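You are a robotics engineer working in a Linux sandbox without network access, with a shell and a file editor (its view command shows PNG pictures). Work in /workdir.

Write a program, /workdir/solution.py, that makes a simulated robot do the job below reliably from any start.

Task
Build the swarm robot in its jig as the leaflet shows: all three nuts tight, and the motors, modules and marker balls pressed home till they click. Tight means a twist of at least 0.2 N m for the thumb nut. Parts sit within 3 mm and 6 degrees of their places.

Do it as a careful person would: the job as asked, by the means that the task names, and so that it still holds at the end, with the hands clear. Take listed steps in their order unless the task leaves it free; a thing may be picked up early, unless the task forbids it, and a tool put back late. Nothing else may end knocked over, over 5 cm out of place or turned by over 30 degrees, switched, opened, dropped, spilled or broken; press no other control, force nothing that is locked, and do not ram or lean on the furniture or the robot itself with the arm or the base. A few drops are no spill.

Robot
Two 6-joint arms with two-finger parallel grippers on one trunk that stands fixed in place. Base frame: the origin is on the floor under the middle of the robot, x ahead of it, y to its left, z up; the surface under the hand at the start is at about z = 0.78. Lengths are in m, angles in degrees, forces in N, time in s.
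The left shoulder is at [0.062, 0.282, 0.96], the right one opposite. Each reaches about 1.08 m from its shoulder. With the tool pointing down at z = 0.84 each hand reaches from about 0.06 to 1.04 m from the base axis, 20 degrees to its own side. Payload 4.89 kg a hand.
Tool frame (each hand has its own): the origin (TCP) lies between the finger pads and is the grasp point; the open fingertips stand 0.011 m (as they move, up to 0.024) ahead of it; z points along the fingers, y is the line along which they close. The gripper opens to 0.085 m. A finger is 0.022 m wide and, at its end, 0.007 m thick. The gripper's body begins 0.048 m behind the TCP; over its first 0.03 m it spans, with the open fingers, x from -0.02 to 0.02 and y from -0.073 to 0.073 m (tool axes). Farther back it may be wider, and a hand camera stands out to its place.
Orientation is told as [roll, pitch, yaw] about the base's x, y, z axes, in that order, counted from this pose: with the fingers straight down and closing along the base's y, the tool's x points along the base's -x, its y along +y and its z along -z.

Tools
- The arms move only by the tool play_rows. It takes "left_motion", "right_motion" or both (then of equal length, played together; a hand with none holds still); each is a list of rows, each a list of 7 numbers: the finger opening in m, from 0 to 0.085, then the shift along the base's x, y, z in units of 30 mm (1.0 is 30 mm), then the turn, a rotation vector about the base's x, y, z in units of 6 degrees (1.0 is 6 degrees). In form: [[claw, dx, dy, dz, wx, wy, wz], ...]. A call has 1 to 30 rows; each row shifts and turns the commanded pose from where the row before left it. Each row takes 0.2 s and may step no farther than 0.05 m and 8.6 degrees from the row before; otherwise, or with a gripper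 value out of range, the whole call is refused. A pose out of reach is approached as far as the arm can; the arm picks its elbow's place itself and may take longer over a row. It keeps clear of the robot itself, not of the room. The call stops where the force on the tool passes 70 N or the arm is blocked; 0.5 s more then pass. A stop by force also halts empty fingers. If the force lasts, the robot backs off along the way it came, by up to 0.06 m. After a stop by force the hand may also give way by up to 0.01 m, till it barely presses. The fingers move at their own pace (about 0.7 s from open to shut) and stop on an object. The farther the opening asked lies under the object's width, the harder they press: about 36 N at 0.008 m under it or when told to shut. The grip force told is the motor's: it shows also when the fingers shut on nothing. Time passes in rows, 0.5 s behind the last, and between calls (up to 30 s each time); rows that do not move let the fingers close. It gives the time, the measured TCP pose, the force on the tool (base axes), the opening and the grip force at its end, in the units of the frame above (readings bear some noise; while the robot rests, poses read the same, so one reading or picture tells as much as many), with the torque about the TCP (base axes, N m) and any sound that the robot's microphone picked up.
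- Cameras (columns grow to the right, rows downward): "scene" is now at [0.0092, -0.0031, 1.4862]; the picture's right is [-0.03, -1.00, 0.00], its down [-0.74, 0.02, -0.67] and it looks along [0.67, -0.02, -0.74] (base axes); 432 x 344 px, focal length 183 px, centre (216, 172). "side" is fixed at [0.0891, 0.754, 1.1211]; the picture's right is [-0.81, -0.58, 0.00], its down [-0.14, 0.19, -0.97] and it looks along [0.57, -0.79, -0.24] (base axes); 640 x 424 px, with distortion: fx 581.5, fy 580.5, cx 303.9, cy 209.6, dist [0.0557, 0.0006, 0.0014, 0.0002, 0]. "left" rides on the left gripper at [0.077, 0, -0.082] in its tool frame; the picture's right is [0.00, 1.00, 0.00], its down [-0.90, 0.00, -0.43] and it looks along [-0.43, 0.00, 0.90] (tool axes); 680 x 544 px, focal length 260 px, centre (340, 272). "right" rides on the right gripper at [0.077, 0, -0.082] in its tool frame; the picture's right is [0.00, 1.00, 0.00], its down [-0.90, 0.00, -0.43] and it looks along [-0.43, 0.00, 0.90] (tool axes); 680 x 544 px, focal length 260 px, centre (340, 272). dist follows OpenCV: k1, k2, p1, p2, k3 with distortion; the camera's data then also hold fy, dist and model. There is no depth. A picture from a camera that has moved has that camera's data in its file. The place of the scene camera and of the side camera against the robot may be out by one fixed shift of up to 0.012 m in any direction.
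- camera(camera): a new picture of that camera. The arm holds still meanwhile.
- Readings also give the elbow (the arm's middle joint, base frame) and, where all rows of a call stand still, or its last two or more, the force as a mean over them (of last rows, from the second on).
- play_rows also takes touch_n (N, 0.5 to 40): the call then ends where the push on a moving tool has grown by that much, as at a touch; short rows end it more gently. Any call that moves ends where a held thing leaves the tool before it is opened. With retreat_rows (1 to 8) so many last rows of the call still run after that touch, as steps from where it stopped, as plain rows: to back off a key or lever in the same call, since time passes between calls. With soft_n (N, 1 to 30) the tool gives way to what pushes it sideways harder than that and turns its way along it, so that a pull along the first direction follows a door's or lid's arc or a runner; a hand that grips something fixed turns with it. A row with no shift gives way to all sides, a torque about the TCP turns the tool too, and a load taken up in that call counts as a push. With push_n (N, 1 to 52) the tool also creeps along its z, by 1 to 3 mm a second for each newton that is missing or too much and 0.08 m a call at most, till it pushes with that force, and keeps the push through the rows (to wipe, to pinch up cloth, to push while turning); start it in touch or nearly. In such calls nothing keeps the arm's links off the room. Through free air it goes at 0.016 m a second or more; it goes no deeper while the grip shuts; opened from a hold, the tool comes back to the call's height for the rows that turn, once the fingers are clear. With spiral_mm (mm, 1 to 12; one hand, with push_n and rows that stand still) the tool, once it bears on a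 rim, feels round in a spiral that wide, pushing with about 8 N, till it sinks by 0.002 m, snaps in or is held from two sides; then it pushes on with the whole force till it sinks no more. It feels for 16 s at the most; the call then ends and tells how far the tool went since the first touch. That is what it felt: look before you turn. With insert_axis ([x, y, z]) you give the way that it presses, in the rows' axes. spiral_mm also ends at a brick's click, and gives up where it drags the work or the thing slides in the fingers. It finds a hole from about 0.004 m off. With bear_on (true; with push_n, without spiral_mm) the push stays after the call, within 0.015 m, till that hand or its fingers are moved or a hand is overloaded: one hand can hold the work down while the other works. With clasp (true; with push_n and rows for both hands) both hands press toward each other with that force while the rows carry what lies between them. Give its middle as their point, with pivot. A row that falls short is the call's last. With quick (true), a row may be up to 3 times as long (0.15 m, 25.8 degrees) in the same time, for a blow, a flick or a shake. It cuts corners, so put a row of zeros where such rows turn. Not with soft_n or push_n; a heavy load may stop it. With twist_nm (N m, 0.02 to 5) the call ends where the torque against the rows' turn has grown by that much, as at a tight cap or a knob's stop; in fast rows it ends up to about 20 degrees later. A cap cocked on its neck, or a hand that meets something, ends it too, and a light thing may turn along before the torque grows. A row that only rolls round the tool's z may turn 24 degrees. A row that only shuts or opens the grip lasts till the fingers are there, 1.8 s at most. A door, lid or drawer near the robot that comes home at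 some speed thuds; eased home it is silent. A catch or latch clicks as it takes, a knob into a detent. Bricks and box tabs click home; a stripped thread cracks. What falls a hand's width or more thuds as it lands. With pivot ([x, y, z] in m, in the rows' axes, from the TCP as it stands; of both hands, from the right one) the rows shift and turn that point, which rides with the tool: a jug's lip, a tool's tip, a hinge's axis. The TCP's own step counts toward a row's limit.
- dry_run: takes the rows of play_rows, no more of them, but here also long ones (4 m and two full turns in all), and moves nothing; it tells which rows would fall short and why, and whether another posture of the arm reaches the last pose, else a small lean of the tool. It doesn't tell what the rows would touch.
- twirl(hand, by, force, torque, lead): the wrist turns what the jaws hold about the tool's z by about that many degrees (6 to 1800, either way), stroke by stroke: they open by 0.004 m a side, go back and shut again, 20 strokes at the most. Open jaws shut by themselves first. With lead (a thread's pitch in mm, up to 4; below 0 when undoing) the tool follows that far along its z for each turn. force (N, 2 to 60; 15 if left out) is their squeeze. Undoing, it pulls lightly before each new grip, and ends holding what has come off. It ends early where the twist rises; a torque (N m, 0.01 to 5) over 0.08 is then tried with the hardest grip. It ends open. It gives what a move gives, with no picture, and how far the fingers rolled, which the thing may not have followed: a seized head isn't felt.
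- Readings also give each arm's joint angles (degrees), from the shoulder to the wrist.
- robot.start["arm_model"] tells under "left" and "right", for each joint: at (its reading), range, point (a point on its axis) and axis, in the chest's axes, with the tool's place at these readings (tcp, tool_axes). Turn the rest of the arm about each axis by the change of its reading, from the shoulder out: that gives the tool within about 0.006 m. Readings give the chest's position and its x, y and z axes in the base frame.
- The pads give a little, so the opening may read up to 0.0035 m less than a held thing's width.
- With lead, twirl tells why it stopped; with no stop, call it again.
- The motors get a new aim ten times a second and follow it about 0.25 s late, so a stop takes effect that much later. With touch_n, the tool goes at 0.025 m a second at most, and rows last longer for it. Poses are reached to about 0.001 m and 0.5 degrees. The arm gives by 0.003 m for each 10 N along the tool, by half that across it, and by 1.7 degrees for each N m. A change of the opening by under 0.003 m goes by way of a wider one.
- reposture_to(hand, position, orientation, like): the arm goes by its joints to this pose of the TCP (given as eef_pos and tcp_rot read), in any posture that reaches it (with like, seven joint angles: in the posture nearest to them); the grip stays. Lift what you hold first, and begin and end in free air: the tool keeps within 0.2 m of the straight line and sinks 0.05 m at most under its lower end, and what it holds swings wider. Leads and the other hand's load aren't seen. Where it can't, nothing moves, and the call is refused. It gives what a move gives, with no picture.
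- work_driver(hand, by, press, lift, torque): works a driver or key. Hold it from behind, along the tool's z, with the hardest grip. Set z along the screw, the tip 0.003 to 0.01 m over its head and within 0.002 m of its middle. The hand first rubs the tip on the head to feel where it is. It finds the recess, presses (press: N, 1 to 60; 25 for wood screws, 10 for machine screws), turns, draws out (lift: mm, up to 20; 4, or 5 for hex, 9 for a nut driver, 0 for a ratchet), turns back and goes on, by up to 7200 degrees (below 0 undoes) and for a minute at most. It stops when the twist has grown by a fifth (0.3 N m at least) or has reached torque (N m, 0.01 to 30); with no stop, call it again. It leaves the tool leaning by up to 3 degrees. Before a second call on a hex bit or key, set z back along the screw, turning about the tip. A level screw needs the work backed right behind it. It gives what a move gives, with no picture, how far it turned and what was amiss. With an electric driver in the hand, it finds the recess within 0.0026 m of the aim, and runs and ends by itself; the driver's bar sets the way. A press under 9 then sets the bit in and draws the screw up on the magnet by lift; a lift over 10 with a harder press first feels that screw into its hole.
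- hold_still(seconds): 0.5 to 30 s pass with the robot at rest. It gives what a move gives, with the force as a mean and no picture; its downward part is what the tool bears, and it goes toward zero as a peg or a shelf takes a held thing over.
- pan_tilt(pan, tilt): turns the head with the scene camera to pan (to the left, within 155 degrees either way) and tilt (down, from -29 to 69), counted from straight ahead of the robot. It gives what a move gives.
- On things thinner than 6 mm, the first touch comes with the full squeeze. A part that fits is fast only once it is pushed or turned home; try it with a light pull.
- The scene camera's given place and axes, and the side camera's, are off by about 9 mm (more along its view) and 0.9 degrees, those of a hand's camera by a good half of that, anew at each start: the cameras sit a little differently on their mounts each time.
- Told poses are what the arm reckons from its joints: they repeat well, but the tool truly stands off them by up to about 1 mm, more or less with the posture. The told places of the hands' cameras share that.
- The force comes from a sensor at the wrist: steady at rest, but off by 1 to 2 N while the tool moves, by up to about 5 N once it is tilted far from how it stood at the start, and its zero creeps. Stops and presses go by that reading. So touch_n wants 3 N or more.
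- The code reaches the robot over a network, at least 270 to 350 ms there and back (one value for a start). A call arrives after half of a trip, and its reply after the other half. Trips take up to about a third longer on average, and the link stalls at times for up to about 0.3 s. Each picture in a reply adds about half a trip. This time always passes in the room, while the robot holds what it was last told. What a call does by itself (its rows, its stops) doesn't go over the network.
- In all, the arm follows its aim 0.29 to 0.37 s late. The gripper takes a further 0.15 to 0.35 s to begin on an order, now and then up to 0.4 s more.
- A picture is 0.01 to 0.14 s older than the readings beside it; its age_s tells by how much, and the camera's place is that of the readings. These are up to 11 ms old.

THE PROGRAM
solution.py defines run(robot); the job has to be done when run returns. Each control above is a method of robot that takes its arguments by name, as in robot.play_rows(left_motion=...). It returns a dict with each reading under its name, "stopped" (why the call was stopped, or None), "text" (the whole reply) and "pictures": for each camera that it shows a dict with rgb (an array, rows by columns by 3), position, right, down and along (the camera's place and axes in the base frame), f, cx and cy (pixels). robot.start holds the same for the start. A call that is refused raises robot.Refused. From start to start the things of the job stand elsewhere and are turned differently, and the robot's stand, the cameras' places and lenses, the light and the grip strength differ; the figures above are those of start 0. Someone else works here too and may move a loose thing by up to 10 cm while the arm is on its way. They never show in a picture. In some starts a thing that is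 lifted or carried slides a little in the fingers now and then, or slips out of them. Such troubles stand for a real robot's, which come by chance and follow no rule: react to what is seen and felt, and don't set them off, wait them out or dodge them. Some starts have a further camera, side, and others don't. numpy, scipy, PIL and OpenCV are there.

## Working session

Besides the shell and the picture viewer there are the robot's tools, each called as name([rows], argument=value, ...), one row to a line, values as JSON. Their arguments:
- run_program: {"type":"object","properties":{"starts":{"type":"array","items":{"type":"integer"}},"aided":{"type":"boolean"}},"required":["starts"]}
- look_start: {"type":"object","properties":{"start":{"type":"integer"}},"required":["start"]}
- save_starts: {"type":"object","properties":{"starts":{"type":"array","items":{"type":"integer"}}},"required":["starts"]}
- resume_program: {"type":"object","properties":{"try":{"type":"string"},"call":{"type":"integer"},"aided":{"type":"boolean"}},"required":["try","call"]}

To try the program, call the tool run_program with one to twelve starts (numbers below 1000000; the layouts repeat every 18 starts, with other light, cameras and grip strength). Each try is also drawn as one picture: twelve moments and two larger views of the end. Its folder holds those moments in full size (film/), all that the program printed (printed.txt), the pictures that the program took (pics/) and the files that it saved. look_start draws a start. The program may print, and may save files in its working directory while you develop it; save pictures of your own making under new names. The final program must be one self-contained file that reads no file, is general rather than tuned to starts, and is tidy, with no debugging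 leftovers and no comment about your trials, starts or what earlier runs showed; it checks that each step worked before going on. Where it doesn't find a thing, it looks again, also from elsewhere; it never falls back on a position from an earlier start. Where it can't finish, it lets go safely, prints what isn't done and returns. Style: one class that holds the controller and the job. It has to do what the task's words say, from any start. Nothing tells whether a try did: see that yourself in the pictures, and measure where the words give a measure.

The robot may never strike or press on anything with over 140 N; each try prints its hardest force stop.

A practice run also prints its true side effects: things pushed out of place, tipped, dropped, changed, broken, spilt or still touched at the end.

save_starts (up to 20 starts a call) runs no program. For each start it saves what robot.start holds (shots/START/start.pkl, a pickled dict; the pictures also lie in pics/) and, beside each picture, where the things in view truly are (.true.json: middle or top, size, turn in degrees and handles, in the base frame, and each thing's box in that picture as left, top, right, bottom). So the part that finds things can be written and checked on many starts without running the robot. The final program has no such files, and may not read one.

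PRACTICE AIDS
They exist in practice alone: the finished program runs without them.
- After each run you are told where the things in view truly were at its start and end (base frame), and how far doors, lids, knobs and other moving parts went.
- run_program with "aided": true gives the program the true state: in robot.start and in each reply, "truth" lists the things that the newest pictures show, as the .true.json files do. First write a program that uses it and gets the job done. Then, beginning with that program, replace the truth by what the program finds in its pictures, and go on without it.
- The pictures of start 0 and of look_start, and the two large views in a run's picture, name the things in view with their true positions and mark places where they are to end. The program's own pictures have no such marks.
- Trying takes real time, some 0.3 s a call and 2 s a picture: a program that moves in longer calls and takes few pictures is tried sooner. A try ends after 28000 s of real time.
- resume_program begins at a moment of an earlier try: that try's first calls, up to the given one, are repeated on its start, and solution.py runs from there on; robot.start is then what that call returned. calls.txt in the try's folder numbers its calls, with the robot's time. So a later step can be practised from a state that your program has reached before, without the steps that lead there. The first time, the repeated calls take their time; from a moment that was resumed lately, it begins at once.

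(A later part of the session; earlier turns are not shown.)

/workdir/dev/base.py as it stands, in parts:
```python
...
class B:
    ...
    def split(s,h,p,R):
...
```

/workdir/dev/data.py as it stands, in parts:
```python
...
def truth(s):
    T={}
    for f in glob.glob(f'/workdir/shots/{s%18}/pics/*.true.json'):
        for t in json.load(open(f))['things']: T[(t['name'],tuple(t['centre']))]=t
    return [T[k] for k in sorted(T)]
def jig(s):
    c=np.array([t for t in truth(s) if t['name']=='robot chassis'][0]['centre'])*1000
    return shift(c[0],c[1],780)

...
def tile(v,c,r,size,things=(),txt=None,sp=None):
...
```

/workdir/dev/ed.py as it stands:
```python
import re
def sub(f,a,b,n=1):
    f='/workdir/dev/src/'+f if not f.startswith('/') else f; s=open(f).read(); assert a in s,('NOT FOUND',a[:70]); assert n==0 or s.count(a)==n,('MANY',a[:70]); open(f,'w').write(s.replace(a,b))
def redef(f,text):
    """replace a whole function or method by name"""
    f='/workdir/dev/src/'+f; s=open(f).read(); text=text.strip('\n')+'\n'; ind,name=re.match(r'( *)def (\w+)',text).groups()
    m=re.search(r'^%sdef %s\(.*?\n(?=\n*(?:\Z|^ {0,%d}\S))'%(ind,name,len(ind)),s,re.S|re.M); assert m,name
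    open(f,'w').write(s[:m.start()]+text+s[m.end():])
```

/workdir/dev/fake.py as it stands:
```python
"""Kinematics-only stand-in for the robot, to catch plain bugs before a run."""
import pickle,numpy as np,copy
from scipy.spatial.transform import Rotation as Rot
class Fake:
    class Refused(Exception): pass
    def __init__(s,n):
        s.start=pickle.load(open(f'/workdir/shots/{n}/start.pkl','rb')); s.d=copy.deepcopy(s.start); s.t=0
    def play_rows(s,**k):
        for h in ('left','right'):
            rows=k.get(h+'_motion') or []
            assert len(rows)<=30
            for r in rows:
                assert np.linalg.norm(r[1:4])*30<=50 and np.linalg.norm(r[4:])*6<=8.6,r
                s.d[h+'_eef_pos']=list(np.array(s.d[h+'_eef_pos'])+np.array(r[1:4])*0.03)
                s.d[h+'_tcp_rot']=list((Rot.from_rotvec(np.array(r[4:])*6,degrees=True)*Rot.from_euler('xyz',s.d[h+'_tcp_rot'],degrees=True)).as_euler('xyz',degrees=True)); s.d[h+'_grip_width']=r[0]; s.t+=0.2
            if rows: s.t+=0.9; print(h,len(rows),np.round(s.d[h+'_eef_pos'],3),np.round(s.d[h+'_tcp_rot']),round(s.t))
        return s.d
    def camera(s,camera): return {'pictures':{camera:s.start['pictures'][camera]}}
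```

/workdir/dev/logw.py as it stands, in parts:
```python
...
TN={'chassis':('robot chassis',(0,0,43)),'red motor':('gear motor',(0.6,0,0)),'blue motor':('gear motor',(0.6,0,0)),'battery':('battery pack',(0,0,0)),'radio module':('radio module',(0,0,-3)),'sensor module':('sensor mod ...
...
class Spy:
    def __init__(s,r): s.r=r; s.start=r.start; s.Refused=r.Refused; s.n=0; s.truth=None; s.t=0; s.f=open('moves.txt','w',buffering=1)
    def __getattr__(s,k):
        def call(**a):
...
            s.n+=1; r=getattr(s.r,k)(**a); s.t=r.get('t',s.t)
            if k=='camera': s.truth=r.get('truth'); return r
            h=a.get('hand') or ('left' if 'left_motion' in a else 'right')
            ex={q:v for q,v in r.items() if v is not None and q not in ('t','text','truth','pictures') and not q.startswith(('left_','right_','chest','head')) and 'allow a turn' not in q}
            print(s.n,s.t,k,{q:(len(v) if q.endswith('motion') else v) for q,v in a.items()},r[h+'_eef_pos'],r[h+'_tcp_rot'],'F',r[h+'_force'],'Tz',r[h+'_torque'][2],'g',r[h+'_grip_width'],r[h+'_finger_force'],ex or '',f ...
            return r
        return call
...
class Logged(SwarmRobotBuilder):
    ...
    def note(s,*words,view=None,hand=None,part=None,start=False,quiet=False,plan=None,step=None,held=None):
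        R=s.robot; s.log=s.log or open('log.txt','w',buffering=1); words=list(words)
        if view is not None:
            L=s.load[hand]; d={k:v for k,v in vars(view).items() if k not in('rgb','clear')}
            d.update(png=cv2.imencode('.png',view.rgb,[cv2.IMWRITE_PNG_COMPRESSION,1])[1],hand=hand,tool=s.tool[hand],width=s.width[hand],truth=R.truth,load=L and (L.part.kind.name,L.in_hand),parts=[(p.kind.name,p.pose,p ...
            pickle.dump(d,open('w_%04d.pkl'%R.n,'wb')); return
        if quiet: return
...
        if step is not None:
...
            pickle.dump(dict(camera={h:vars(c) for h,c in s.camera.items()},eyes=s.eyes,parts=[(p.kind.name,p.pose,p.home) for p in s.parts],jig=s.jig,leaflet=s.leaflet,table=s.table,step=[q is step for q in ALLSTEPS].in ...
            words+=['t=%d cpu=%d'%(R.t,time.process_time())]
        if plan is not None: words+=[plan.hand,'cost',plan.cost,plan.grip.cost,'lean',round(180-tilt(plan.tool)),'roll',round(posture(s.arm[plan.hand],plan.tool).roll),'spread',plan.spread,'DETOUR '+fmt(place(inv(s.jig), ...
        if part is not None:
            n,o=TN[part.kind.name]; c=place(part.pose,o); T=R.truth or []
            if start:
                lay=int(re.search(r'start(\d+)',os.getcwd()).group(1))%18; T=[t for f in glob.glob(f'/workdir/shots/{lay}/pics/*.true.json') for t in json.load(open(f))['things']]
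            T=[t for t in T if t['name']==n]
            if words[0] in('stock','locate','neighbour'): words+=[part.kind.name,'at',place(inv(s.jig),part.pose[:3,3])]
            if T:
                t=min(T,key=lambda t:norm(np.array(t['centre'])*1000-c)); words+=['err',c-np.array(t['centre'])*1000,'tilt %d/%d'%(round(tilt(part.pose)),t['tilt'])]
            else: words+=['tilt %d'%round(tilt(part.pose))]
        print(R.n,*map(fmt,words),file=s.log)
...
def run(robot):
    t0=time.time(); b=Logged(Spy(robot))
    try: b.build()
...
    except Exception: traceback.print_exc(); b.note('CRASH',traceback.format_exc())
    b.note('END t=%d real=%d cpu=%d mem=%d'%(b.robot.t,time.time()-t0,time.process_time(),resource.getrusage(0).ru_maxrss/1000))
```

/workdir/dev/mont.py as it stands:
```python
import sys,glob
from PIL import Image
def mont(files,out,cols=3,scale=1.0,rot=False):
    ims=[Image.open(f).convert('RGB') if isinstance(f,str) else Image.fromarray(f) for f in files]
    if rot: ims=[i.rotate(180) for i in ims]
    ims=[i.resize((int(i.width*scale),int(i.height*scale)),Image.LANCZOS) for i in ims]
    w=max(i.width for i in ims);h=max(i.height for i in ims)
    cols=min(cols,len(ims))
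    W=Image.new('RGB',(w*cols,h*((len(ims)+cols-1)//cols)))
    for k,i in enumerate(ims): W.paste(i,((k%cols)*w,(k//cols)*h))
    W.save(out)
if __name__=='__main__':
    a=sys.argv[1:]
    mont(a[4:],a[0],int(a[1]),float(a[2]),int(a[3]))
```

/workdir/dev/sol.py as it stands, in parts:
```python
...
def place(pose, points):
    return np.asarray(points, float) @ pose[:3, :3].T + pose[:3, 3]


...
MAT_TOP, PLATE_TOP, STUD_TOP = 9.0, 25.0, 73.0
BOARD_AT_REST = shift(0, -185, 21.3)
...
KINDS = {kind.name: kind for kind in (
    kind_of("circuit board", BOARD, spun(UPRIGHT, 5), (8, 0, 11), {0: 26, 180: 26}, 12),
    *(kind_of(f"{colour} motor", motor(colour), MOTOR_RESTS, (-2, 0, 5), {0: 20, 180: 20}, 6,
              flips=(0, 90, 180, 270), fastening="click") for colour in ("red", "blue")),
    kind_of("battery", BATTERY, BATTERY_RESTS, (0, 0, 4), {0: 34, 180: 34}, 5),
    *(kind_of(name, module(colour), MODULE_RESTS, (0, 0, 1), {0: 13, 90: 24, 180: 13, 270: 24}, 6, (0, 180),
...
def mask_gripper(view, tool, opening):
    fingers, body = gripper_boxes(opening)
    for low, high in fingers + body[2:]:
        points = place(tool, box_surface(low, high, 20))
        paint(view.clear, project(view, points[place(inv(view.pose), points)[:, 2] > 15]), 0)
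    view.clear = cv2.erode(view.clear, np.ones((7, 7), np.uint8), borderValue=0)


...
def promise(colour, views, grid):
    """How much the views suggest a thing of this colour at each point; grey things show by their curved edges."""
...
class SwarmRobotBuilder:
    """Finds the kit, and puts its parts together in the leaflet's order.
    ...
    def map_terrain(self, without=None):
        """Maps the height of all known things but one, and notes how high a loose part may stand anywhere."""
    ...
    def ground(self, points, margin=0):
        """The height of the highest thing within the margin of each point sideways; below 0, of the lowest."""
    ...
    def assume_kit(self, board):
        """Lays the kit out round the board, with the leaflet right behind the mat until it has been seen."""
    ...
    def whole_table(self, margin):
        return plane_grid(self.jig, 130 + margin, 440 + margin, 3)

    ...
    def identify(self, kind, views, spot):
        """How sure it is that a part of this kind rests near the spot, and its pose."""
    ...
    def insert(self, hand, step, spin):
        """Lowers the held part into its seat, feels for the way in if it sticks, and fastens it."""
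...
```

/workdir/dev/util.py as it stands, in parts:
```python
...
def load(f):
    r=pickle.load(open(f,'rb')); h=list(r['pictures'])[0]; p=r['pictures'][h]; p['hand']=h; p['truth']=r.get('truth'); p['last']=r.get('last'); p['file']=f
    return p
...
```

```bash
cd /workdir && python3 - <<'E'
import sys; sys.path.insert(0,'dev')
from ed import *
f='/workdir/dev/logw.py'
s=open(f).read()
if 'LIMIT' not in s:
    sub(f,"class Spy:\n","LIMIT=dict(real=3000,step=900,setbacks=8); T0=time.time(); CLOCK=[T0,0]\nclass Cap(Exception): pass\nclass Spy:\n")
    sub(f,"            s.n+=1; r=","            if time.time()-T0>LIMIT['real'] or time.time()-CLOCK[0]>LIMIT['step'] or CLOCK[1]>LIMIT['setbacks']: raise Cap('dev limit')\n            s.n+=1; r=")
    sub(f,"        if quiet: return\n","        if quiet: return\n        CLOCK[1]+=words[0]=='SETBACK'\n")
    sub(f,"        if step is not None:\n","        if step is not None:\n            CLOCK[0]=time.time()\n")
    sub(f,"    except Exception: traceback","    except Cap: print('dev limit'); b.note('CAP')\n    except Exception: traceback")
E
grep -n "LIMIT" dev/logw.py | cut -c1-120; awk '$1>=86 && $1<=122' runs/010_start0/moves.txt | cut -c1-330
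```

```text
6:LIMIT=dict(real=3000,step=900,setbacks=8); T0=time.time(); CLOCK=[T0,0]
12:            if time.time()-T0>LIMIT['real'] or time.time()-CLOCK[0]>LIMIT['step'] or CLOCK[1]>LIMIT['setbacks']: rais

86 185.5 play_rows {'right_motion': 6} [0.481, -0.3741, 0.8873] [-0.2, -9.8, -12.3] F [0.4, 0.0, -0.1] Tz -0.01 g 0.0853 0.0 
88 190.8 play_rows {'right_motion': 12} [0.5656, -0.3995, 0.8537] [3.1, 12.0, -70.2] F [0.0, 0.9, 0.6] Tz 0.01 g 0.0356 0.1 
90 192.8 play_rows {'right_motion': 2} [0.5666, -0.3984, 0.8492] [3.1, 12.1, -70.2] F [0.5, 0.6, 1.0] Tz 0.01 g 0.0356 0.1 
91 195.2 play_rows {'right_motion': 7, 'touch_n': 4} [0.5669, -0.3986, 0.8272] [3.1, 12.1, -70.2] F [0.0, 0.8, 0.4] Tz 0.02 g 0.0356 0.2 
92 197.4 play_rows {'right_motion': 3} [0.5669, -0.3987, 0.8274] [3.1, 12.0, -70.2] F [0.4, 0.7, 0.6] Tz 0.02 g 0.02 30.2 
93 199.1 play_rows {'right_motion': 3} [0.5669, -0.3984, 0.8396] [3.1, 12.0, -70.2] F [-0.2, 0.5, -0.7] Tz -0.02 g 0.02 30.0 
94 200.5 play_rows {'right_motion': 2} [0.567, -0.3987, 0.8762] [3.1, 12.0, -70.2] F [0.3, 0.8, -1.0] Tz 0.0 g 0.02 29.7 
95 206.7 play_rows {'right_motion': 26} [0.6575, -0.0649, 0.8539] [-0.4, 0.0, 90.3] F [0.3, 0.4, -0.1] Tz 0.01 g 0.02 29.9 
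97 208.7 play_rows {'right_motion': 2} [0.6578, -0.0646, 0.8487] [-0.4, 0.0, 90.3] F [0.2, 0.6, -0.8] Tz 0.01 g 0.02 30.2 
98 211.3 play_rows {'right_motion': 7, 'touch_n': 4} [0.658, -0.0648, 0.8389] [-0.4, 0.0, 90.4] F [0.1, 0.2, 1.0] Tz 0.01 g 0.02 30.2 {'stopped': "stopped in row 7 (right hand): the force on the tool changed by as much as was asked; the commanded pose now lies on the row's line, as far along as the tool got", 'stopped in row 7 (
99 213.3 play_rows {'right_motion': 5, 'push_n': 26} [0.6588, -0.0647, 0.8386] [-0.4, 0.0, 90.4] F [-5.0, -1.7, 24.2] Tz 0.01 g 0.02 30.4 
100 230.5 play_rows {'right_motion': 5, 'push_n': 30, 'spiral_mm': 4} [0.6567, -0.0677, 0.8389] [-2.3, -0.4, 90.3] F [6.7, 1.2, 7.6] Tz -0.16 g 0.02 30.2 {'the right tool went since the first touch': [-0.0021, -0.0033, 0.0001]}
101 233.3 play_rows {'right_motion': 3} [0.6567, -0.0677, 0.839] [-2.3, -0.4, 90.1] F [0.2, 0.0, 0.3] Tz -0.01 g 0.0299 0.0 
102 234.9 play_rows {'right_motion': 3} [0.6544, -0.0678, 0.8588] [-1.9, -0.4, 90.6] F [0.3, 0.4, -0.1] Tz -0.01 g 0.0299 0.0 
103 236.1 play_rows {'right_motion': 1} [0.6543, -0.0678, 0.8683] [-1.9, -0.4, 90.6] F [0.6, 0.4, 0.5] Tz -0.01 g 0.0299 0.0 
104 239.1 play_rows {'right_motion': 10} [0.6568, 0.0367, 0.9046] [0.6, -9.9, 19.7] F [0.3, -0.1, -0.4] Tz 0.0 g 0.0853 0.0 
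106 242.0 play_rows {'right_motion': 7} [0.7214, -0.1471, 0.904] [0.7, -9.9, 19.8] F [0.5, 0.2, -0.2] Tz -0.01 g 0.0853 0.1 
108 244.9 play_rows {'right_motion': 6} [0.5638, -0.0997, 0.9043] [0.6, -10.0, 19.8] F [1.0, 0.1, -0.2] Tz 0.0 g 0.0853 0.2 
110 249.7 play_rows {'right_motion': 15} [0.3966, -0.5241, 1.045] [0.7, -0.1, 0.3] F [0.7, 0.5, -0.6] Tz 0.0 g 0.0853 0.1 
111 255.5 play_rows {'left_motion': 24} [0.6562, -0.0697, 0.8653] [0.2, 0.3, -89.8] F [-0.2, 0.1, 0.4] Tz -0.01 g 0.0 21.1 
112 256.9 play_rows {'left_motion': 2} [0.6581, -0.0693, 0.8615] [0.2, -0.2, -89.8] F [-0.5, 0.1, 0.4] Tz 0.01 g 0.0 21.3 
113 259.6 play_rows {'left_motion': 8, 'touch_n': 4} [0.6579, -0.0688, 0.8493] [0.2, -0.2, -89.8] F [0.1, -0.4, 1.1] Tz -0.01 g 0.0 21.5 {'stopped': "stopped in row 8 (left hand): the force on the tool changed by as much as was asked; the commanded pose now lies on the row's line, as far along as the tool got", 'stopped in row 8
114 261.8 play_rows {'left_motion': 6, 'push_n': 38} [0.6585, -0.0692, 0.849] [0.4, 0.0, -89.8] F [-5.6, 4.8, 38.3] Tz -0.02 g 0.0 26.2 
115 264.6 play_rows {'left_motion': 3} [0.6593, -0.0693, 0.8502] [0.4, 0.0, -89.8] F [-0.2, 0.1, 1.0] Tz -0.01 g 0.0099 0.1 
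116 266.3 play_rows {'left_motion': 3} [0.6574, -0.0694, 0.8531] [-0.1, 0.0, -89.9] F [-0.5, -0.2, -0.1] Tz -0.01 g 0.0099 0.0 
117 267.6 play_rows {'left_motion': 1} [0.6577, -0.0695, 0.8544] [-0.1, 0.0, -89.8] F [-0.7, -0.3, -0.1] Tz -0.01 g 0.0099 0.1 
118 270.4 play_rows {'left_motion': 9} [0.736, -0.0013, 0.8891] [-0.7, -10.2, -29.3] F [-0.2, -0.4, 0.1] Tz 0.01 g 0.0853 0.0 
120 273.5 play_rows {'left_motion': 7} [0.641, -0.171, 0.8887] [-0.6, -10.1, -29.3] F [0.7, 1.1, 0.4] Tz -0.03 g 0.0853 0.1 
122 276.2 play_rows {'left_motion': 6} [0.5727, -0.0216, 0.8891] [-0.4, -10.3, -29.4] F [0.6, -0.8, 0.3] Tz -0.02 g 0.0853 0.0 
```

```bash
cd /workdir/runs && wc -l 010_start14/log.txt 010_start20/log.txt; grep -v "^[0-9]* stock" 010_start14/log.txt | cut -c1-130 | head -110
```

```text
  132 010_start14/log.txt
  187 010_start20/log.txt
  319 total
4 green 0.55
16 mount left [3 3 3 3 3] (-0.4 4.0 -3.5 0.0 0.0 -0.3) 0.08
29 mount right [3 3 3 3 3] (1.0 5.2 10.4 -0.5 -0.8 -0.2) 0.10
54 refit (0.2 -0.5 -0.0 0.0) err (-0.2 -0.1 -0.6) tilt 0/0
54 STEP red motor t=102 cpu=23
60 locate 0.47 red motor at (-135.7 327.7 20.7) err (0.6 -0.3 -0.7) tilt 21/21
60 neighbour 0.29 marker ball at (-134.2 421.2 10.2) err (19.0 485.4 -4.0) tilt 80/0
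60 neighbour 0.22 spacer at (-116.5 367.4 18.3) err (19.3 -52.5 10.7) tilt 90/90
66 locate 0.00 spacer at (-116.5 367.4 18.3) err (19.3 -52.5 10.7) tilt 90/90
80 locate 0.00 spacer at (-116.5 367.4 18.3) err (19.3 -52.5 10.7) tilt 90/90
112 locate 0.00 spacer at (-117.8 367.0 18.1) err (17.9 -52.9 10.5) tilt 90/90
144 locate 0.00 spacer at (-116.8 367.5 19.5) err (19.0 -52.4 12.0) tilt 90/90
177 locate 0.00 spacer at (-122.9 -382.0 14.0) err (33.2 -460.9 -4.6) tilt 90/0
208 locate 0.00 spacer at (121.8 381.4 14.5) err (89.5 -6.4 -13.1) tilt 90/0
240 locate 0.00 spacer at (-112.3 368.0 17.0) err (23.4 -51.9 9.4) tilt 90/90
266 SETBACK it was not found
272 locate 0.49 red motor at (-135.7 327.5 20.7) err (0.6 -0.5 -0.6) tilt 21/21
272 neighbour 0.32 marker ball at (-134.2 421.2 10.2) err (19.0 485.4 -4.0) tilt 80/0
272 neighbour 0.08 spacer at (-152.5 364.1 9.3) err (-16.8 -55.8 1.7) tilt 90/90
278 locate 0.00 spacer at (-152.5 364.1 9.3) err (-16.8 -55.8 1.7) tilt 90/90
292 locate 0.00 spacer at (-133.5 274.4 22.5) err (2.2 -145.6 14.9) tilt 90/90
324 locate 0.00 spacer at (-117.9 366.9 18.1) err (17.8 -53.0 10.5) tilt 90/90
356 locate 0.00 spacer at (-116.5 367.4 19.1) err (19.3 -52.5 11.5) tilt 90/90
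389 locate 0.00 spacer at (136.8 -257.2 7.9) err (292.8 -336.0 -10.7) tilt 82/0
421 locate 0.30 spacer at (4.0 -407.4 8.5) err (160.1 -486.3 -10.1) tilt 90/0
427 locate 0.00 spacer at (4.0 -407.4 8.5) err (160.1 -486.3 -10.1) tilt 90/0
452 SETBACK it was not found
458 locate 0.49 red motor at (-135.7 327.5 20.6) err (0.6 -0.5 -0.8) tilt 21/21
458 neighbour 0.33 marker ball at (-134.2 421.2 10.2) err (19.0 485.4 -4.0) tilt 80/0
458 neighbour 0.11 spacer at (-112.2 368.0 16.7) err (23.6 -51.9 9.1) tilt 90/90
464 locate 0.00 spacer at (-112.2 368.0 16.7) err (23.6 -51.9 9.1) tilt 90/90
478 locate 0.00 spacer at (-112.2 368.0 16.7) err (23.6 -51.9 9.1) tilt 90/90
511 locate 0.32 spacer at (8.3 -407.1 7.9) err (164.4 -485.9 -10.7) tilt 90/0
511 plan left cost 5.81 2.84 lean 21 roll -24 spread 16 0
514 last look 0.36 (0.2 -0.1 0.0) err (0.9 -0.6 -0.8) tilt 21/21
517 gripped 19.90 (0.2 0.2 0.5)
521 in hand 0.37 (-0.0 -0.0 -0.1 -0.0 -0.0 -0.0) err (0.4 0.1 -0.8) tilt 0/2
521 refit (0.3 0.3 0.3 -0.0) err (0.2 0.2 -0.3) tilt 0/0
522 lined up (0.1 -0.5 0.1 -0.1 -0.1 -0.1)
523 height 4.73 
524 height -0.67 snap
533 refit (0.7 -0.9 -0.2 -0.1) err (-0.1 -0.7 -0.5) tilt 0/0
533 inspect [0.57 0.29] (-0.1 -0.1 0.4) 0.16 err (-0.1 -0.5 -0.0) tilt 0/0
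533 STEP blue motor t=1126 cpu=213
540 locate 0.48 blue motor at (-131.6 -312.7 20.4) err (-0.1 0.1 -1.0) tilt 20/21
540 plan left cost 6.27 3.46 lean 20 roll 15 spread 16 0
543 last look 0.44 (1.1 -0.6 0.0) err (1.0 -0.5 -0.9) tilt 20/21
546 gripped 19.90 (0.4 -0.1 0.9)
550 in hand 0.06 (0.1 -0.0 -0.0 -0.0 -0.0 -0.0) err (0.1 -0.6 -1.5) tilt 0/0
550 refit (-0.3 -0.3 -0.0 -0.0) err (-0.5 -1.0 -0.5) tilt 0/0
551 lined up (-0.1 -0.0 -0.5 -0.0 0.2 -0.2)
552 height 5.14 
553 height -0.47 snap
562 refit (0.5 0.0 0.1 0.2) err (0.1 0.1 -0.5) tilt 0/0
562 inspect [0.54 0.24] (-0.3 0.0 0.4) 0.22 err (-0.2 -0.1 -0.1) tilt 0/0
562 STEP battery t=1189 cpu=216
568 locate 0.61 battery at (-2.5 336.8 19.8) err (2.2 -0.0 -0.8) tilt 0/0
568 plan left cost 2.66 0.00 lean 0 roll -19 spread 16 0
570 last look 0.55 (-1.6 -0.1 -0.0) err (0.6 -0.1 -0.8) tilt 0/0
573 gripped 34.10 (-0.1 0.2 0.0)
577 in hand 0.60 (0.0 -0.1 0.1 -0.0 0.0 0.0) err (0.2 -0.6 -0.8) tilt 0/0
577 refit (-0.7 -0.4 -0.2 -0.1) err (-0.6 -1.4 -0.6) tilt 0/0
578 lined up (-0.1 -0.1 -0.2 -0.1 -0.2 -0.1)
579 height 5.49 
580 height 0.09 
588 refit (-1.5 1.0 0.4 0.1) err (-0.1 -0.4 -0.3) tilt 0/0
588 inspect [0.76 0.52] (-0.8 0.4 0.0) 0.60 err (0.1 0.1 -0.7) tilt 1/0
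588 STEP spacer t=1255 cpu=218
594 locate 0.58 spacer at (-154.9 78.7 18.2) err (1.0 -0.2 -0.4) tilt 0/0
594 plan left cost 10.45 4.50 lean 0 roll -5 spread 16 315
596 last look 0.52 (-0.3 -0.0 -0.0) err (0.6 -0.2 -0.4) tilt 0/0
599 gripped 13.70 (-0.0 -0.5 1.2)
603 in hand 0.18 (-0.1 -0.0 -0.1 0.0 0.0 -0.0) err (-0.3 -0.5 -0.3) tilt 0/1
603 refit (-0.2 0.1 -0.2 0.1) err (-0.3 -0.3 -0.5) tilt 0/0
604 lined up (0.3 -0.2 0.3 -0.4 -0.2 -0.1)
605 height 0.26 
614 refit (0.2 -0.2 -0.0 -0.1) err (-0.1 -0.5 -0.5) tilt 0/0
614 inspect [0.65 0.29] (0.1 -0.1 0.3) 0.03 err (-0.1 -0.5 -0.3) tilt 0/0
614 STEP spacer t=1309 cpu=225
621 locate 0.00 spacer at (8.3 -407.1 7.9) err (-52.6 -456.9 -35.7) tilt 90/0
635 locate 0.00 spacer at (-0.2 -407.1 7.9) err (-61.2 -457.0 -35.7) tilt 90/0
666 locate 0.00 spacer at (-117.1 370.3 14.5) err (18.6 -49.6 6.9) tilt 90/90
698 locate 0.00 spacer at (-117.7 366.9 19.1) err (18.0 -53.0 11.5) tilt 90/90
730 locate 0.00 spacer at (-117.7 366.9 19.1) err (18.0 -53.0 11.5) tilt 90/90
763 locate 0.00 spacer at (135.5 -258.6 6.0) err (74.6 -308.3 -37.6) tilt 87/0
795 locate 0.30 spacer at (109.1 -405.5 12.1) err (48.1 -455.3 -31.5) tilt 90/0
795 SETBACK it was not found
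801 locate 0.00 spacer at (109.1 -405.5 12.1) err (48.1 -455.3 -31.5) tilt 90/0
815 locate 0.00 spacer at (16.0 -407.2 8.1) err (-44.9 -457.0 -35.5) tilt 91/0
847 locate 0.36 spacer at (17.0 -405.4 12.5) err (-44.0 -455.3 -31.1) tilt 90/0
853 locate 0.00 spacer at (17.0 -405.4 12.5) err (-44.0 -455.3 -31.1) tilt 90/0
885 locate 0.37 spacer at (54.3 -255.6 20.7) err (-6.7 -305.4 -22.9) tilt 95/0
891 locate 0.00 spacer at (54.3 -255.6 20.7) err (-6.7 -305.4 -22.9) tilt 95/0
922 locate 0.00 spacer at (55.1 405.7 10.7) err (23.8 17.9 -16.9) tilt 90/0
948 SETBACK it was not found
955 locate 0.31 spacer at (109.7 -405.5 11.9) err (48.8 -455.3 -31.7) tilt 90/0
969 locate 0.00 spacer at (109.5 -388.9 16.8) err (48.6 -438.7 -26.8) tilt 90/0
1000 locate 0.00 spacer at (92.6 3.4 14.3) err (31.5 -46.4 -29.3) tilt 88/0
1032 locate 0.30 spacer at (-3.0 -118.1 16.4) err (-64.0 -168.0 -27.2) tilt 90/0
1040 locate 0.31 spacer at (42.1 -71.3 21.0) err (-19.0 -121.2 -22.6) tilt 94/0
1047 locate 0.30 spacer at (134.5 33.1 13.7) err (73.4 -16.7 -29.9) tilt 89/0
1054 locate 0.00 spacer at (134.5 33.1 13.7) err (73.4 -16.7 -29.9) tilt 89/0
1080 SETBACK it was not found
1087 locate 0.00 spacer at (135.8 -258.0 6.9) err (74.9 -307.7 -36.7) tilt 82/0
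1101 locate 0.30 spacer at (52.1 -252.7 25.3) err (-8.9 -302.5 -18.3) tilt 90/0
1132 locate 0.00 spacer at (92.0 3.4 15.0) err (30.9 -46.4 -28.6) tilt 90/0
1165 locate 0.00 spacer at (116.1 -593.0 19.9) err (55.3 -642.8 -23.7) tilt 0/0
1197 locate 0.35 spacer at (212.2 -715.4 18.6) err (151.4 -765.2 -25.0) tilt 0/0
1200 SETBACK the right arm was stopped (stopped in row 3 (right hand): the arm was blocked (hand on something outside); the comman
1203 SETBACK the right arm was stopped (stopped in row 4 (right hand): the arm was blocked (hand on something outside); the comman
```

```bash
cd /workdir/dev && export OMP_NUM_THREADS=1 OPENBLAS_NUM_THREADS=1 && cat >> data.py <<'E'

def wview(f):
    d=pickle.load(open(f,'rb')); v=Record(**d); v.rgb=cv2.imdecode(v.png,1); del v.png; v.clear=np.ones(v.rgb.shape[:2],np.uint8); mask_gripper(v,v.tool,v.width); v.n=int(f[-8:-4]); return v
def wviews(run,a,b):
    return [wview(f) for f in sorted(glob.glob(f'/workdir/runs/{run}/w_*.pkl')) if a<=int(f[-8:-4])<=b]
def wbuilder(run,v):
    b=SwarmRobotBuilder(Fake(int(run.split('start')[1].split('_')[0])%18)); b.assume_kit(v.jig@BOARD_AT_REST); b.jig,b.leaflet,b.table=v.jig,v.leaflet,v.table
    for p,(n,pose,home) in zip(b.parts,v.parts): p.pose,p.home=pose,home
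    b.parts+=[Record(kind=KINDS[n],pose=p,home=h,fast=h) for n,p,h in v.parts[2:]]; b.map_terrain(); return b
def tr(v,name): return [np.array(t['centre'])*1000 for t in v.truth if t['name']==name]
E
cat > t15.py <<'E'
from data import *
V=wviews('010_start0',104,125); o=[]
for c in ([659,25,816],[659,-69,816]):
    o+=[tile(v,np.array(c,float),42,320) for v in V[:6]]
V=wviews('010_start0',55,70); o+=[tile(v,tr(v,'gear motor')[np.argmax([c[1] for c in tr(v,'gear motor')])],42,320) for v in V]+[o[0]*0]
V=wviews('010_start0',81,97); o+=[tile(v,tr(v,'gear motor')[np.argmin([c[1] for c in tr(v,'gear motor')])],42,320) for v in V]
mont(o,'../pics/m.png',6)
E
python3 t15.py; grep -v "^[0-9]* stock" ../runs/010_start20/log.txt | cut -c1-130 | head -84 | grep -v "lined up\|gripped"
```

```text
4 green 0.52
16 mount left [3 3 3 2 3] (2.9 -8.4 1.7 -0.1 -0.4 -0.4) 0.09
40 refit (0.0 -0.1 -0.8 0.0) err (0.1 -0.3 -1.5) tilt 0/0
40 STEP red motor t=66 cpu=16
46 locate 0.59 red motor at (56.6 273.6 24.8) err (0.1 -0.2 -0.7) tilt 12/12
46 plan left cost 4.20 0.96 lean 12 roll 17 spread 16 0
48 last look 0.58 (0.2 0.2 0.0) err (0.2 0.0 -0.7) tilt 12/12
55 in hand 0.52 (0.1 -0.0 0.1 0.0 0.0 -0.0) err (0.1 0.6 -2.0) tilt 0/0
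55 refit (0.1 0.6 0.0 0.1) err (0.3 0.3 -1.5) tilt 0/0
57 height 5.62 
58 height 0.12 snap
67 refit (0.4 -0.9 -0.0 -0.1) err (-0.3 0.3 -1.5) tilt 0/0
67 inspect [0.58 0.29] (-0.1 -0.0 0.4) 0.28 err (-0.5 0.5 -1.1) tilt 0/0
67 STEP blue motor t=127 cpu=18
73 locate 0.63 blue motor at (109.0 -396.5 19.9) err (0.1 -1.0 -1.7) tilt 3/3
73 plan right cost 5.05 0.62 lean 3 roll 99 spread 16 0
76 last look 0.05 (0.2 0.1 -0.0) err (0.3 -0.9 -1.7) tilt 3/3
83 in hand 0.09 (-0.1 -0.1 -0.1 -0.0 -0.0 0.0) err (-0.4 0.3 -0.9) tilt 0/0
85 height 0.55 snap
85 height 0.55 snap
95 refit (0.0 -0.4 0.1 0.0) err (-0.3 -0.0 -1.5) tilt 0/0
95 inspect [0.52 0.26] (-0.1 0.1 0.3) 0.08 err (-0.4 -0.1 -1.2) tilt 0/0
95 STEP battery t=190 cpu=21
101 locate 0.77 battery at (10.9 368.9 19.2) err (0.6 -0.2 -1.5) tilt 0/0
101 plan left cost 3.59 0.00 lean 0 roll -5 spread 16 0
103 last look 0.64 (-0.5 0.0 -0.0) err (0.0 -0.2 -1.5) tilt 0/0
110 in hand 0.56 (-0.2 -0.1 -0.1 0.0 0.0 -0.0) err (-0.1 0.5 -1.7) tilt 0/0
110 refit (-0.2 0.9 -0.1 0.0) err (-0.5 0.9 -1.6) tilt 0/0
112 height 0.71 
120 refit (0.2 -0.9 0.3 -0.1) err (-0.4 -0.0 -1.2) tilt 0/0
120 inspect [0.76 0.49] (-0.1 -0.0 0.2) 0.55 err (0.5 -0.0 -1.5) tilt 1/0
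120 STEP spacer t=239 cpu=24
126 locate 0.54 spacer at (111.4 136.7 26.9) err (0.5 -0.3 -0.8) tilt 0/0
126 plan left cost 11.02 4.50 lean 0 roll -3 spread 16 315
128 last look 0.44 (-0.5 0.1 0.0) err (-0.0 -0.2 -0.8) tilt 0/0
135 in hand 0.27 (0.0 0.0 -0.0 -0.0 -0.0 0.0) err (-0.4 0.1 -0.5) tilt 0/0
135 refit (-0.1 0.4 -0.1 0.1) err (-0.5 0.3 -1.3) tilt 0/0
137 height 0.39 
146 refit (0.3 -0.4 0.0 -0.0) err (-0.2 -0.1 -1.3) tilt 0/0
146 inspect [0.65 0.28] (0.4 -0.2 0.1) 0.01 err (0.1 -0.2 -1.1) tilt 0/0
146 STEP spacer t=285 cpu=26
152 locate 0.62 spacer at (-154.1 -90.3 6.9) err (0.4 -0.7 -0.8) tilt 90/90
152 plan left cost 124.44 82.00 lean 30 roll 35 spread 16 DETOUR (-60.0 120.0 27.1)
154 last look 0.59 (-0.5 0.3 -0.0) err (-0.1 -0.4 -0.8) tilt 90/90
162 in hand 0.53 (0.0 0.0 0.0 0.0 0.0 0.0) err (-0.1 -0.5 -0.4) tilt 0/0
164 set down (0.4 -0.2 0.7)
173 locate 0.63 spacer at (-59.3 120.4 26.5) err (-0.2 0.2 -1.2) tilt 0/0
173 plan left cost 10.90 4.50 lean 0 roll -37 spread 16 0
175 last look 0.39 (-0.2 0.1 -0.0) err (-0.4 0.2 -1.2) tilt 0/0
182 in hand 0.19 (-0.1 0.0 -0.1 -0.0 0.0 -0.0) err (0.0 -0.1 -1.6) tilt 0/0
182 refit (-0.1 0.3 -0.1 -0.0) err (-0.3 0.2 -1.4) tilt 0/0
184 height 0.05 
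193 refit (0.1 -0.1 -0.1 0.0) err (-0.2 0.1 -1.4) tilt 0/0
193 inspect [0.53 0.22] (0.3 0.4 0.2) 0.13 err (0.1 -0.5 -1.3) tilt 0/0
193 STEP spacer t=376 cpu=32
199 locate 0.64 spacer at (99.4 179.6 26.2) err (0.5 -0.3 -1.5) tilt 0/0
199 plan left cost 10.44 4.50 lean 0 roll 22 spread 16 0
201 last look 0.47 (0.0 0.1 0.0) err (0.5 -0.2 -1.5) tilt 0/0
208 in hand 0.26 (-0.1 -0.0 -0.1 0.0 0.0 0.0) err (0.3 -0.2 -2.1) tilt 0/0
208 refit (0.4 0.2 -0.2 0.1) err (0.2 0.3 -1.7) tilt 0/0
210 height -0.34 
219 refit (-0.4 -0.2 0.3 -0.1) err (-0.3 0.0 -1.4) tilt 0/0
219 inspect [0.64 0.32] (0.2 0.4 0.2) 0.06 err (-0.1 0.4 -1.2) tilt 0/0
219 STEP circuit board t=425 cpu=35
225 locate 0.00 circuit board at (0.4 -185.0 21.3) err (0.1 -0.2 -0.9) tilt 0/0
239 locate 0.00 circuit board at (0.4 -185.0 21.3) err (0.1 -0.2 -0.9) tilt 0/0
269 locate 0.00 circuit board at (0.4 -185.0 21.3) err (0.1 -0.2 -0.9) tilt 0/0
299 locate 0.00 circuit board at (0.4 -185.0 21.3) err (0.1 -0.2 -0.9) tilt 0/0
329 locate 0.00 circuit board at (0.4 -185.0 21.3) err (0.1 -0.2 -0.9) tilt 0/0
359 locate 0.00 circuit board at (0.4 -185.0 21.3) err (0.1 -0.2 -0.9) tilt 0/0
389 locate 0.00 circuit board at (0.2 -185.1 20.5) err (-0.1 -0.2 -1.7) tilt 0/0
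```

View /workdir/pics/m.png

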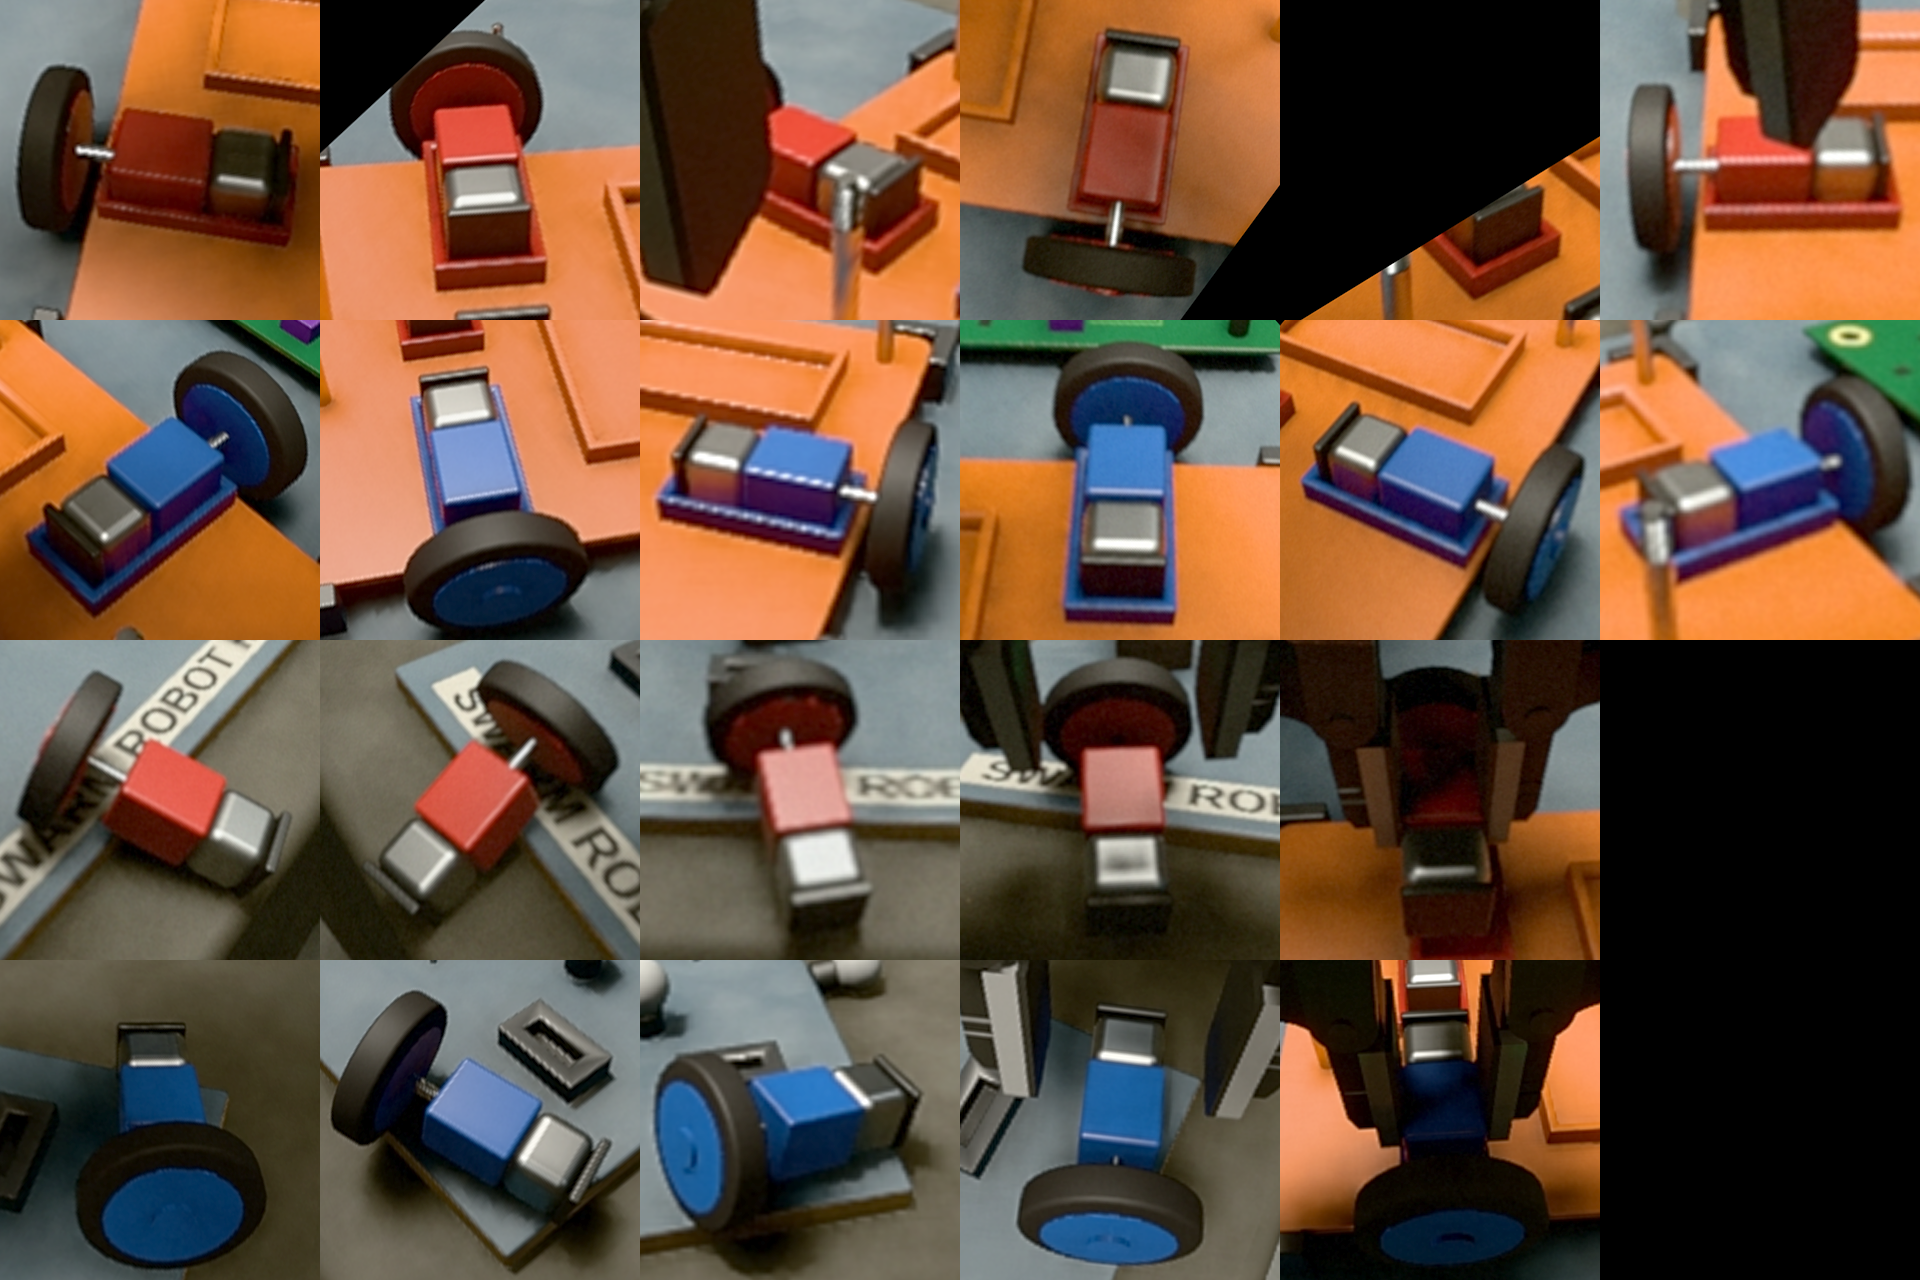

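```bash
cd /workdir/dev && export OMP_NUM_THREADS=1 OPENBLAS_NUM_THREADS=1; cat > t16.py <<'E'
from data import *
o=[]
for run in ('010_start0','010_start14'):
    V=wviews(run,30,54); b=wbuilder(run,wviews(run,55,60)[0]); b.parts=[p for p in b.parts if p.kind.name not in('spacer','marker ball')]; b.map_terrain()
    area=b.whole_table(55); area[...,2]=b.ground(area,-3)+12
    hope=promise('grey',V,area); h2=hope*np.where(b.ground(area,8)>b.table+MAT_TOP+1,.15,1)
    im=cv2.resize(cv2.applyColorMap((np.clip(h2/0.3,0,1)**.5*255).astype(np.uint8),cv2.COLORMAP_VIRIDIS)[...,::-1],None,fx=3,fy=3)
    for t in truth(int(run[9:])):
        if t['name'] in('spacer','marker ball'):
            c=np.array(t['centre'])*1000; q=place(inv(b.jig),c); cv2.circle(im,(int(q[1]+496),int(q[0]+186)),22,(255,0,0),1)
            print(t['name'],q.round(),t['tilt'],['%.2f'%b.identify(KINDS[k],V,c)[0] for k in('marker ball','spacer')])
    o.append(im)
    o.append(np.hstack([cv2.resize(V[i].rgb,(331,265),interpolation=cv2.INTER_AREA) for i in (1,4,10)]))
cv2.imwrite('../pics/m.png',np.hstack([np.vstack(o[:2]),np.vstack(o[2:])])[...,::-1])
E
python3 t16.py
```

```text
marker ball [ -39. -336.   22.] 0 ['0.00', '0.00']
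marker ball [ -15. -413.    9.] 80 ['0.50', '0.16']
marker ball [109. -75.  22.] 0 ['0.58', '0.22']
spacer [109.  72.  27.] 0 ['0.17', '0.56']
spacer [124. 281.  27.] 0 ['0.28', '0.59']
spacer [154. 144.   7.] 90 ['0.00', '0.00']
marker ball [-155.  -61.   14.] 0 ['0.57', '0.23']
marker ball [ -21. -314.   23.] 0 ['0.00', '0.00']
marker ball [ 129. -233.   23.] 0 ['0.55', '0.22']
spacer [-156.   79.   19.] 0 ['0.22', '0.65']
spacer [-136.  420.    8.] 90 ['0.33', '0.72']
spacer [ 32. 388.  28.] 0 ['0.26', '0.58']
```

View /workdir/pics/m.png

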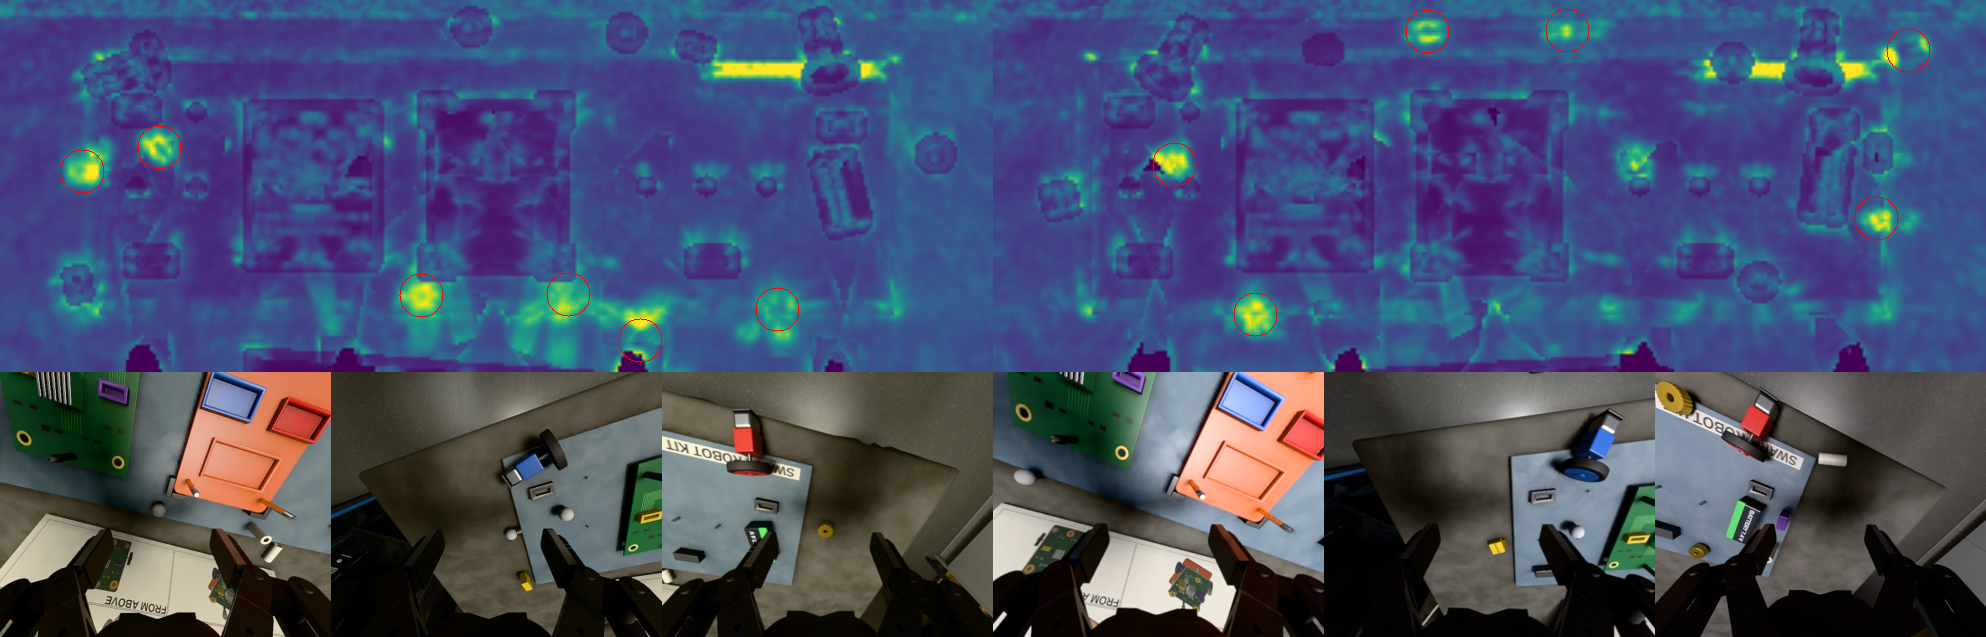

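```bash
cd /workdir/dev && export OMP_NUM_THREADS=1 OPENBLAS_NUM_THREADS=1 && awk '$1>=1194 && $1<=1207' ../runs/010_start14/moves.txt | cut -c1-150; grep -h "out of reach" ../runs/010_start20/moves.txt | cut -c1-400; cat > t17.py <<'E'
from data import *
o=[cv2.imread(f'/workdir/shots/{s}/pics/000_scene.png')[...,::-1] for s in (0,14,3,8)]
o+=[cv2.resize(v.rgb,(432,344),interpolation=cv2.INTER_AREA) for v in wviews('010_start14',1190,1199)][-4:]
mont([(255*(i/255)**.7).astype(np.uint8) for i in o],'../pics/m.png',4)
E
python3 t17.py
```

```text
1194 2574.5 play_rows {'right_motion': 7} [0.8558, -0.5827, 0.8646] [-4.8, -8.7, 12.8] F [-1.2, -1.5, 1.1] Tz 0.02 g 0.0852 0.1 
1196 2577.4 play_rows {'right_motion': 6} [0.7165, -0.5233, 0.8647] [-4.9, -8.7, 12.8] F [-1.3, -1.7, 1.0] Tz 0.04 g 0.0852 0.0 
1198 2584.2 play_rows {'right_motion': 10} [0.9773, -0.6199, 0.8708] [7.2, -12.1, -54.2] F [-1.1, -1.7, 1.5] Tz 0.09 g 0.0852 0.2 
1200 2586.2 play_rows {'right_motion': 7} [0.9631, -0.6201, 0.8668] [6.4, -11.5, -53.2] F [-1.5, -1.9, 0.8] Tz 0.06 g 0.0852 0.0 {'stopped': 'stopped 
1201 2588.3 play_rows {'right_motion': 5} [0.9646, -0.5687, 0.8787] [0.2, -10.0, -23.6] F [-1.1, -1.7, 1.0] Tz 0.04 g 0.0852 0.2 {'the right wrist lea
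1203 2591.3 play_rows {'right_motion': 7} [0.9452, -0.5978, 0.8741] [0.0, -9.8, -22.5] F [-0.6, -1.7, 1.0] Tz 0.03 g 0.0852 0.1 {'stopped': 'stopped i
1204 2592.9 play_rows {'right_motion': 3} [0.9642, -0.5669, 0.8781] [0.1, -9.7, -23.5] F [-0.8, -1.9, 0.9] Tz 0.05 g 0.0852 0.1 {'hardest press of bas
1206 2595.2 play_rows {'right_motion': 7} [0.9456, -0.6089, 0.8773] [0.2, -9.7, -23.4] F [-0.8, -1.2, 1.6] Tz 0.02 g 0.0852 0.1 {'stopped': 'stopped i
1207 2597.1 play_rows {'right_motion': 3} [0.9632, -0.5688, 0.8776] [-0.2, -9.9, -23.5] F [-0.9, -1.7, 1.2] Tz 0.03 g 0.0852 0.1 {'the right wrist lea
2310 7530.6 play_rows {'left_motion': 5} [0.6223, -0.2039, 0.933] [0.2, 12.3, -37.4] F [0.3, 0.1, 0.7] Tz 0.06 g 0.0853 0.2 {'left hand out of reach, approached as far as the arm can': 'row 4 (row 4: joint 3 at its end (1 is at the shoulder); short by 0.003 m and 1.0 degrees)'}
```

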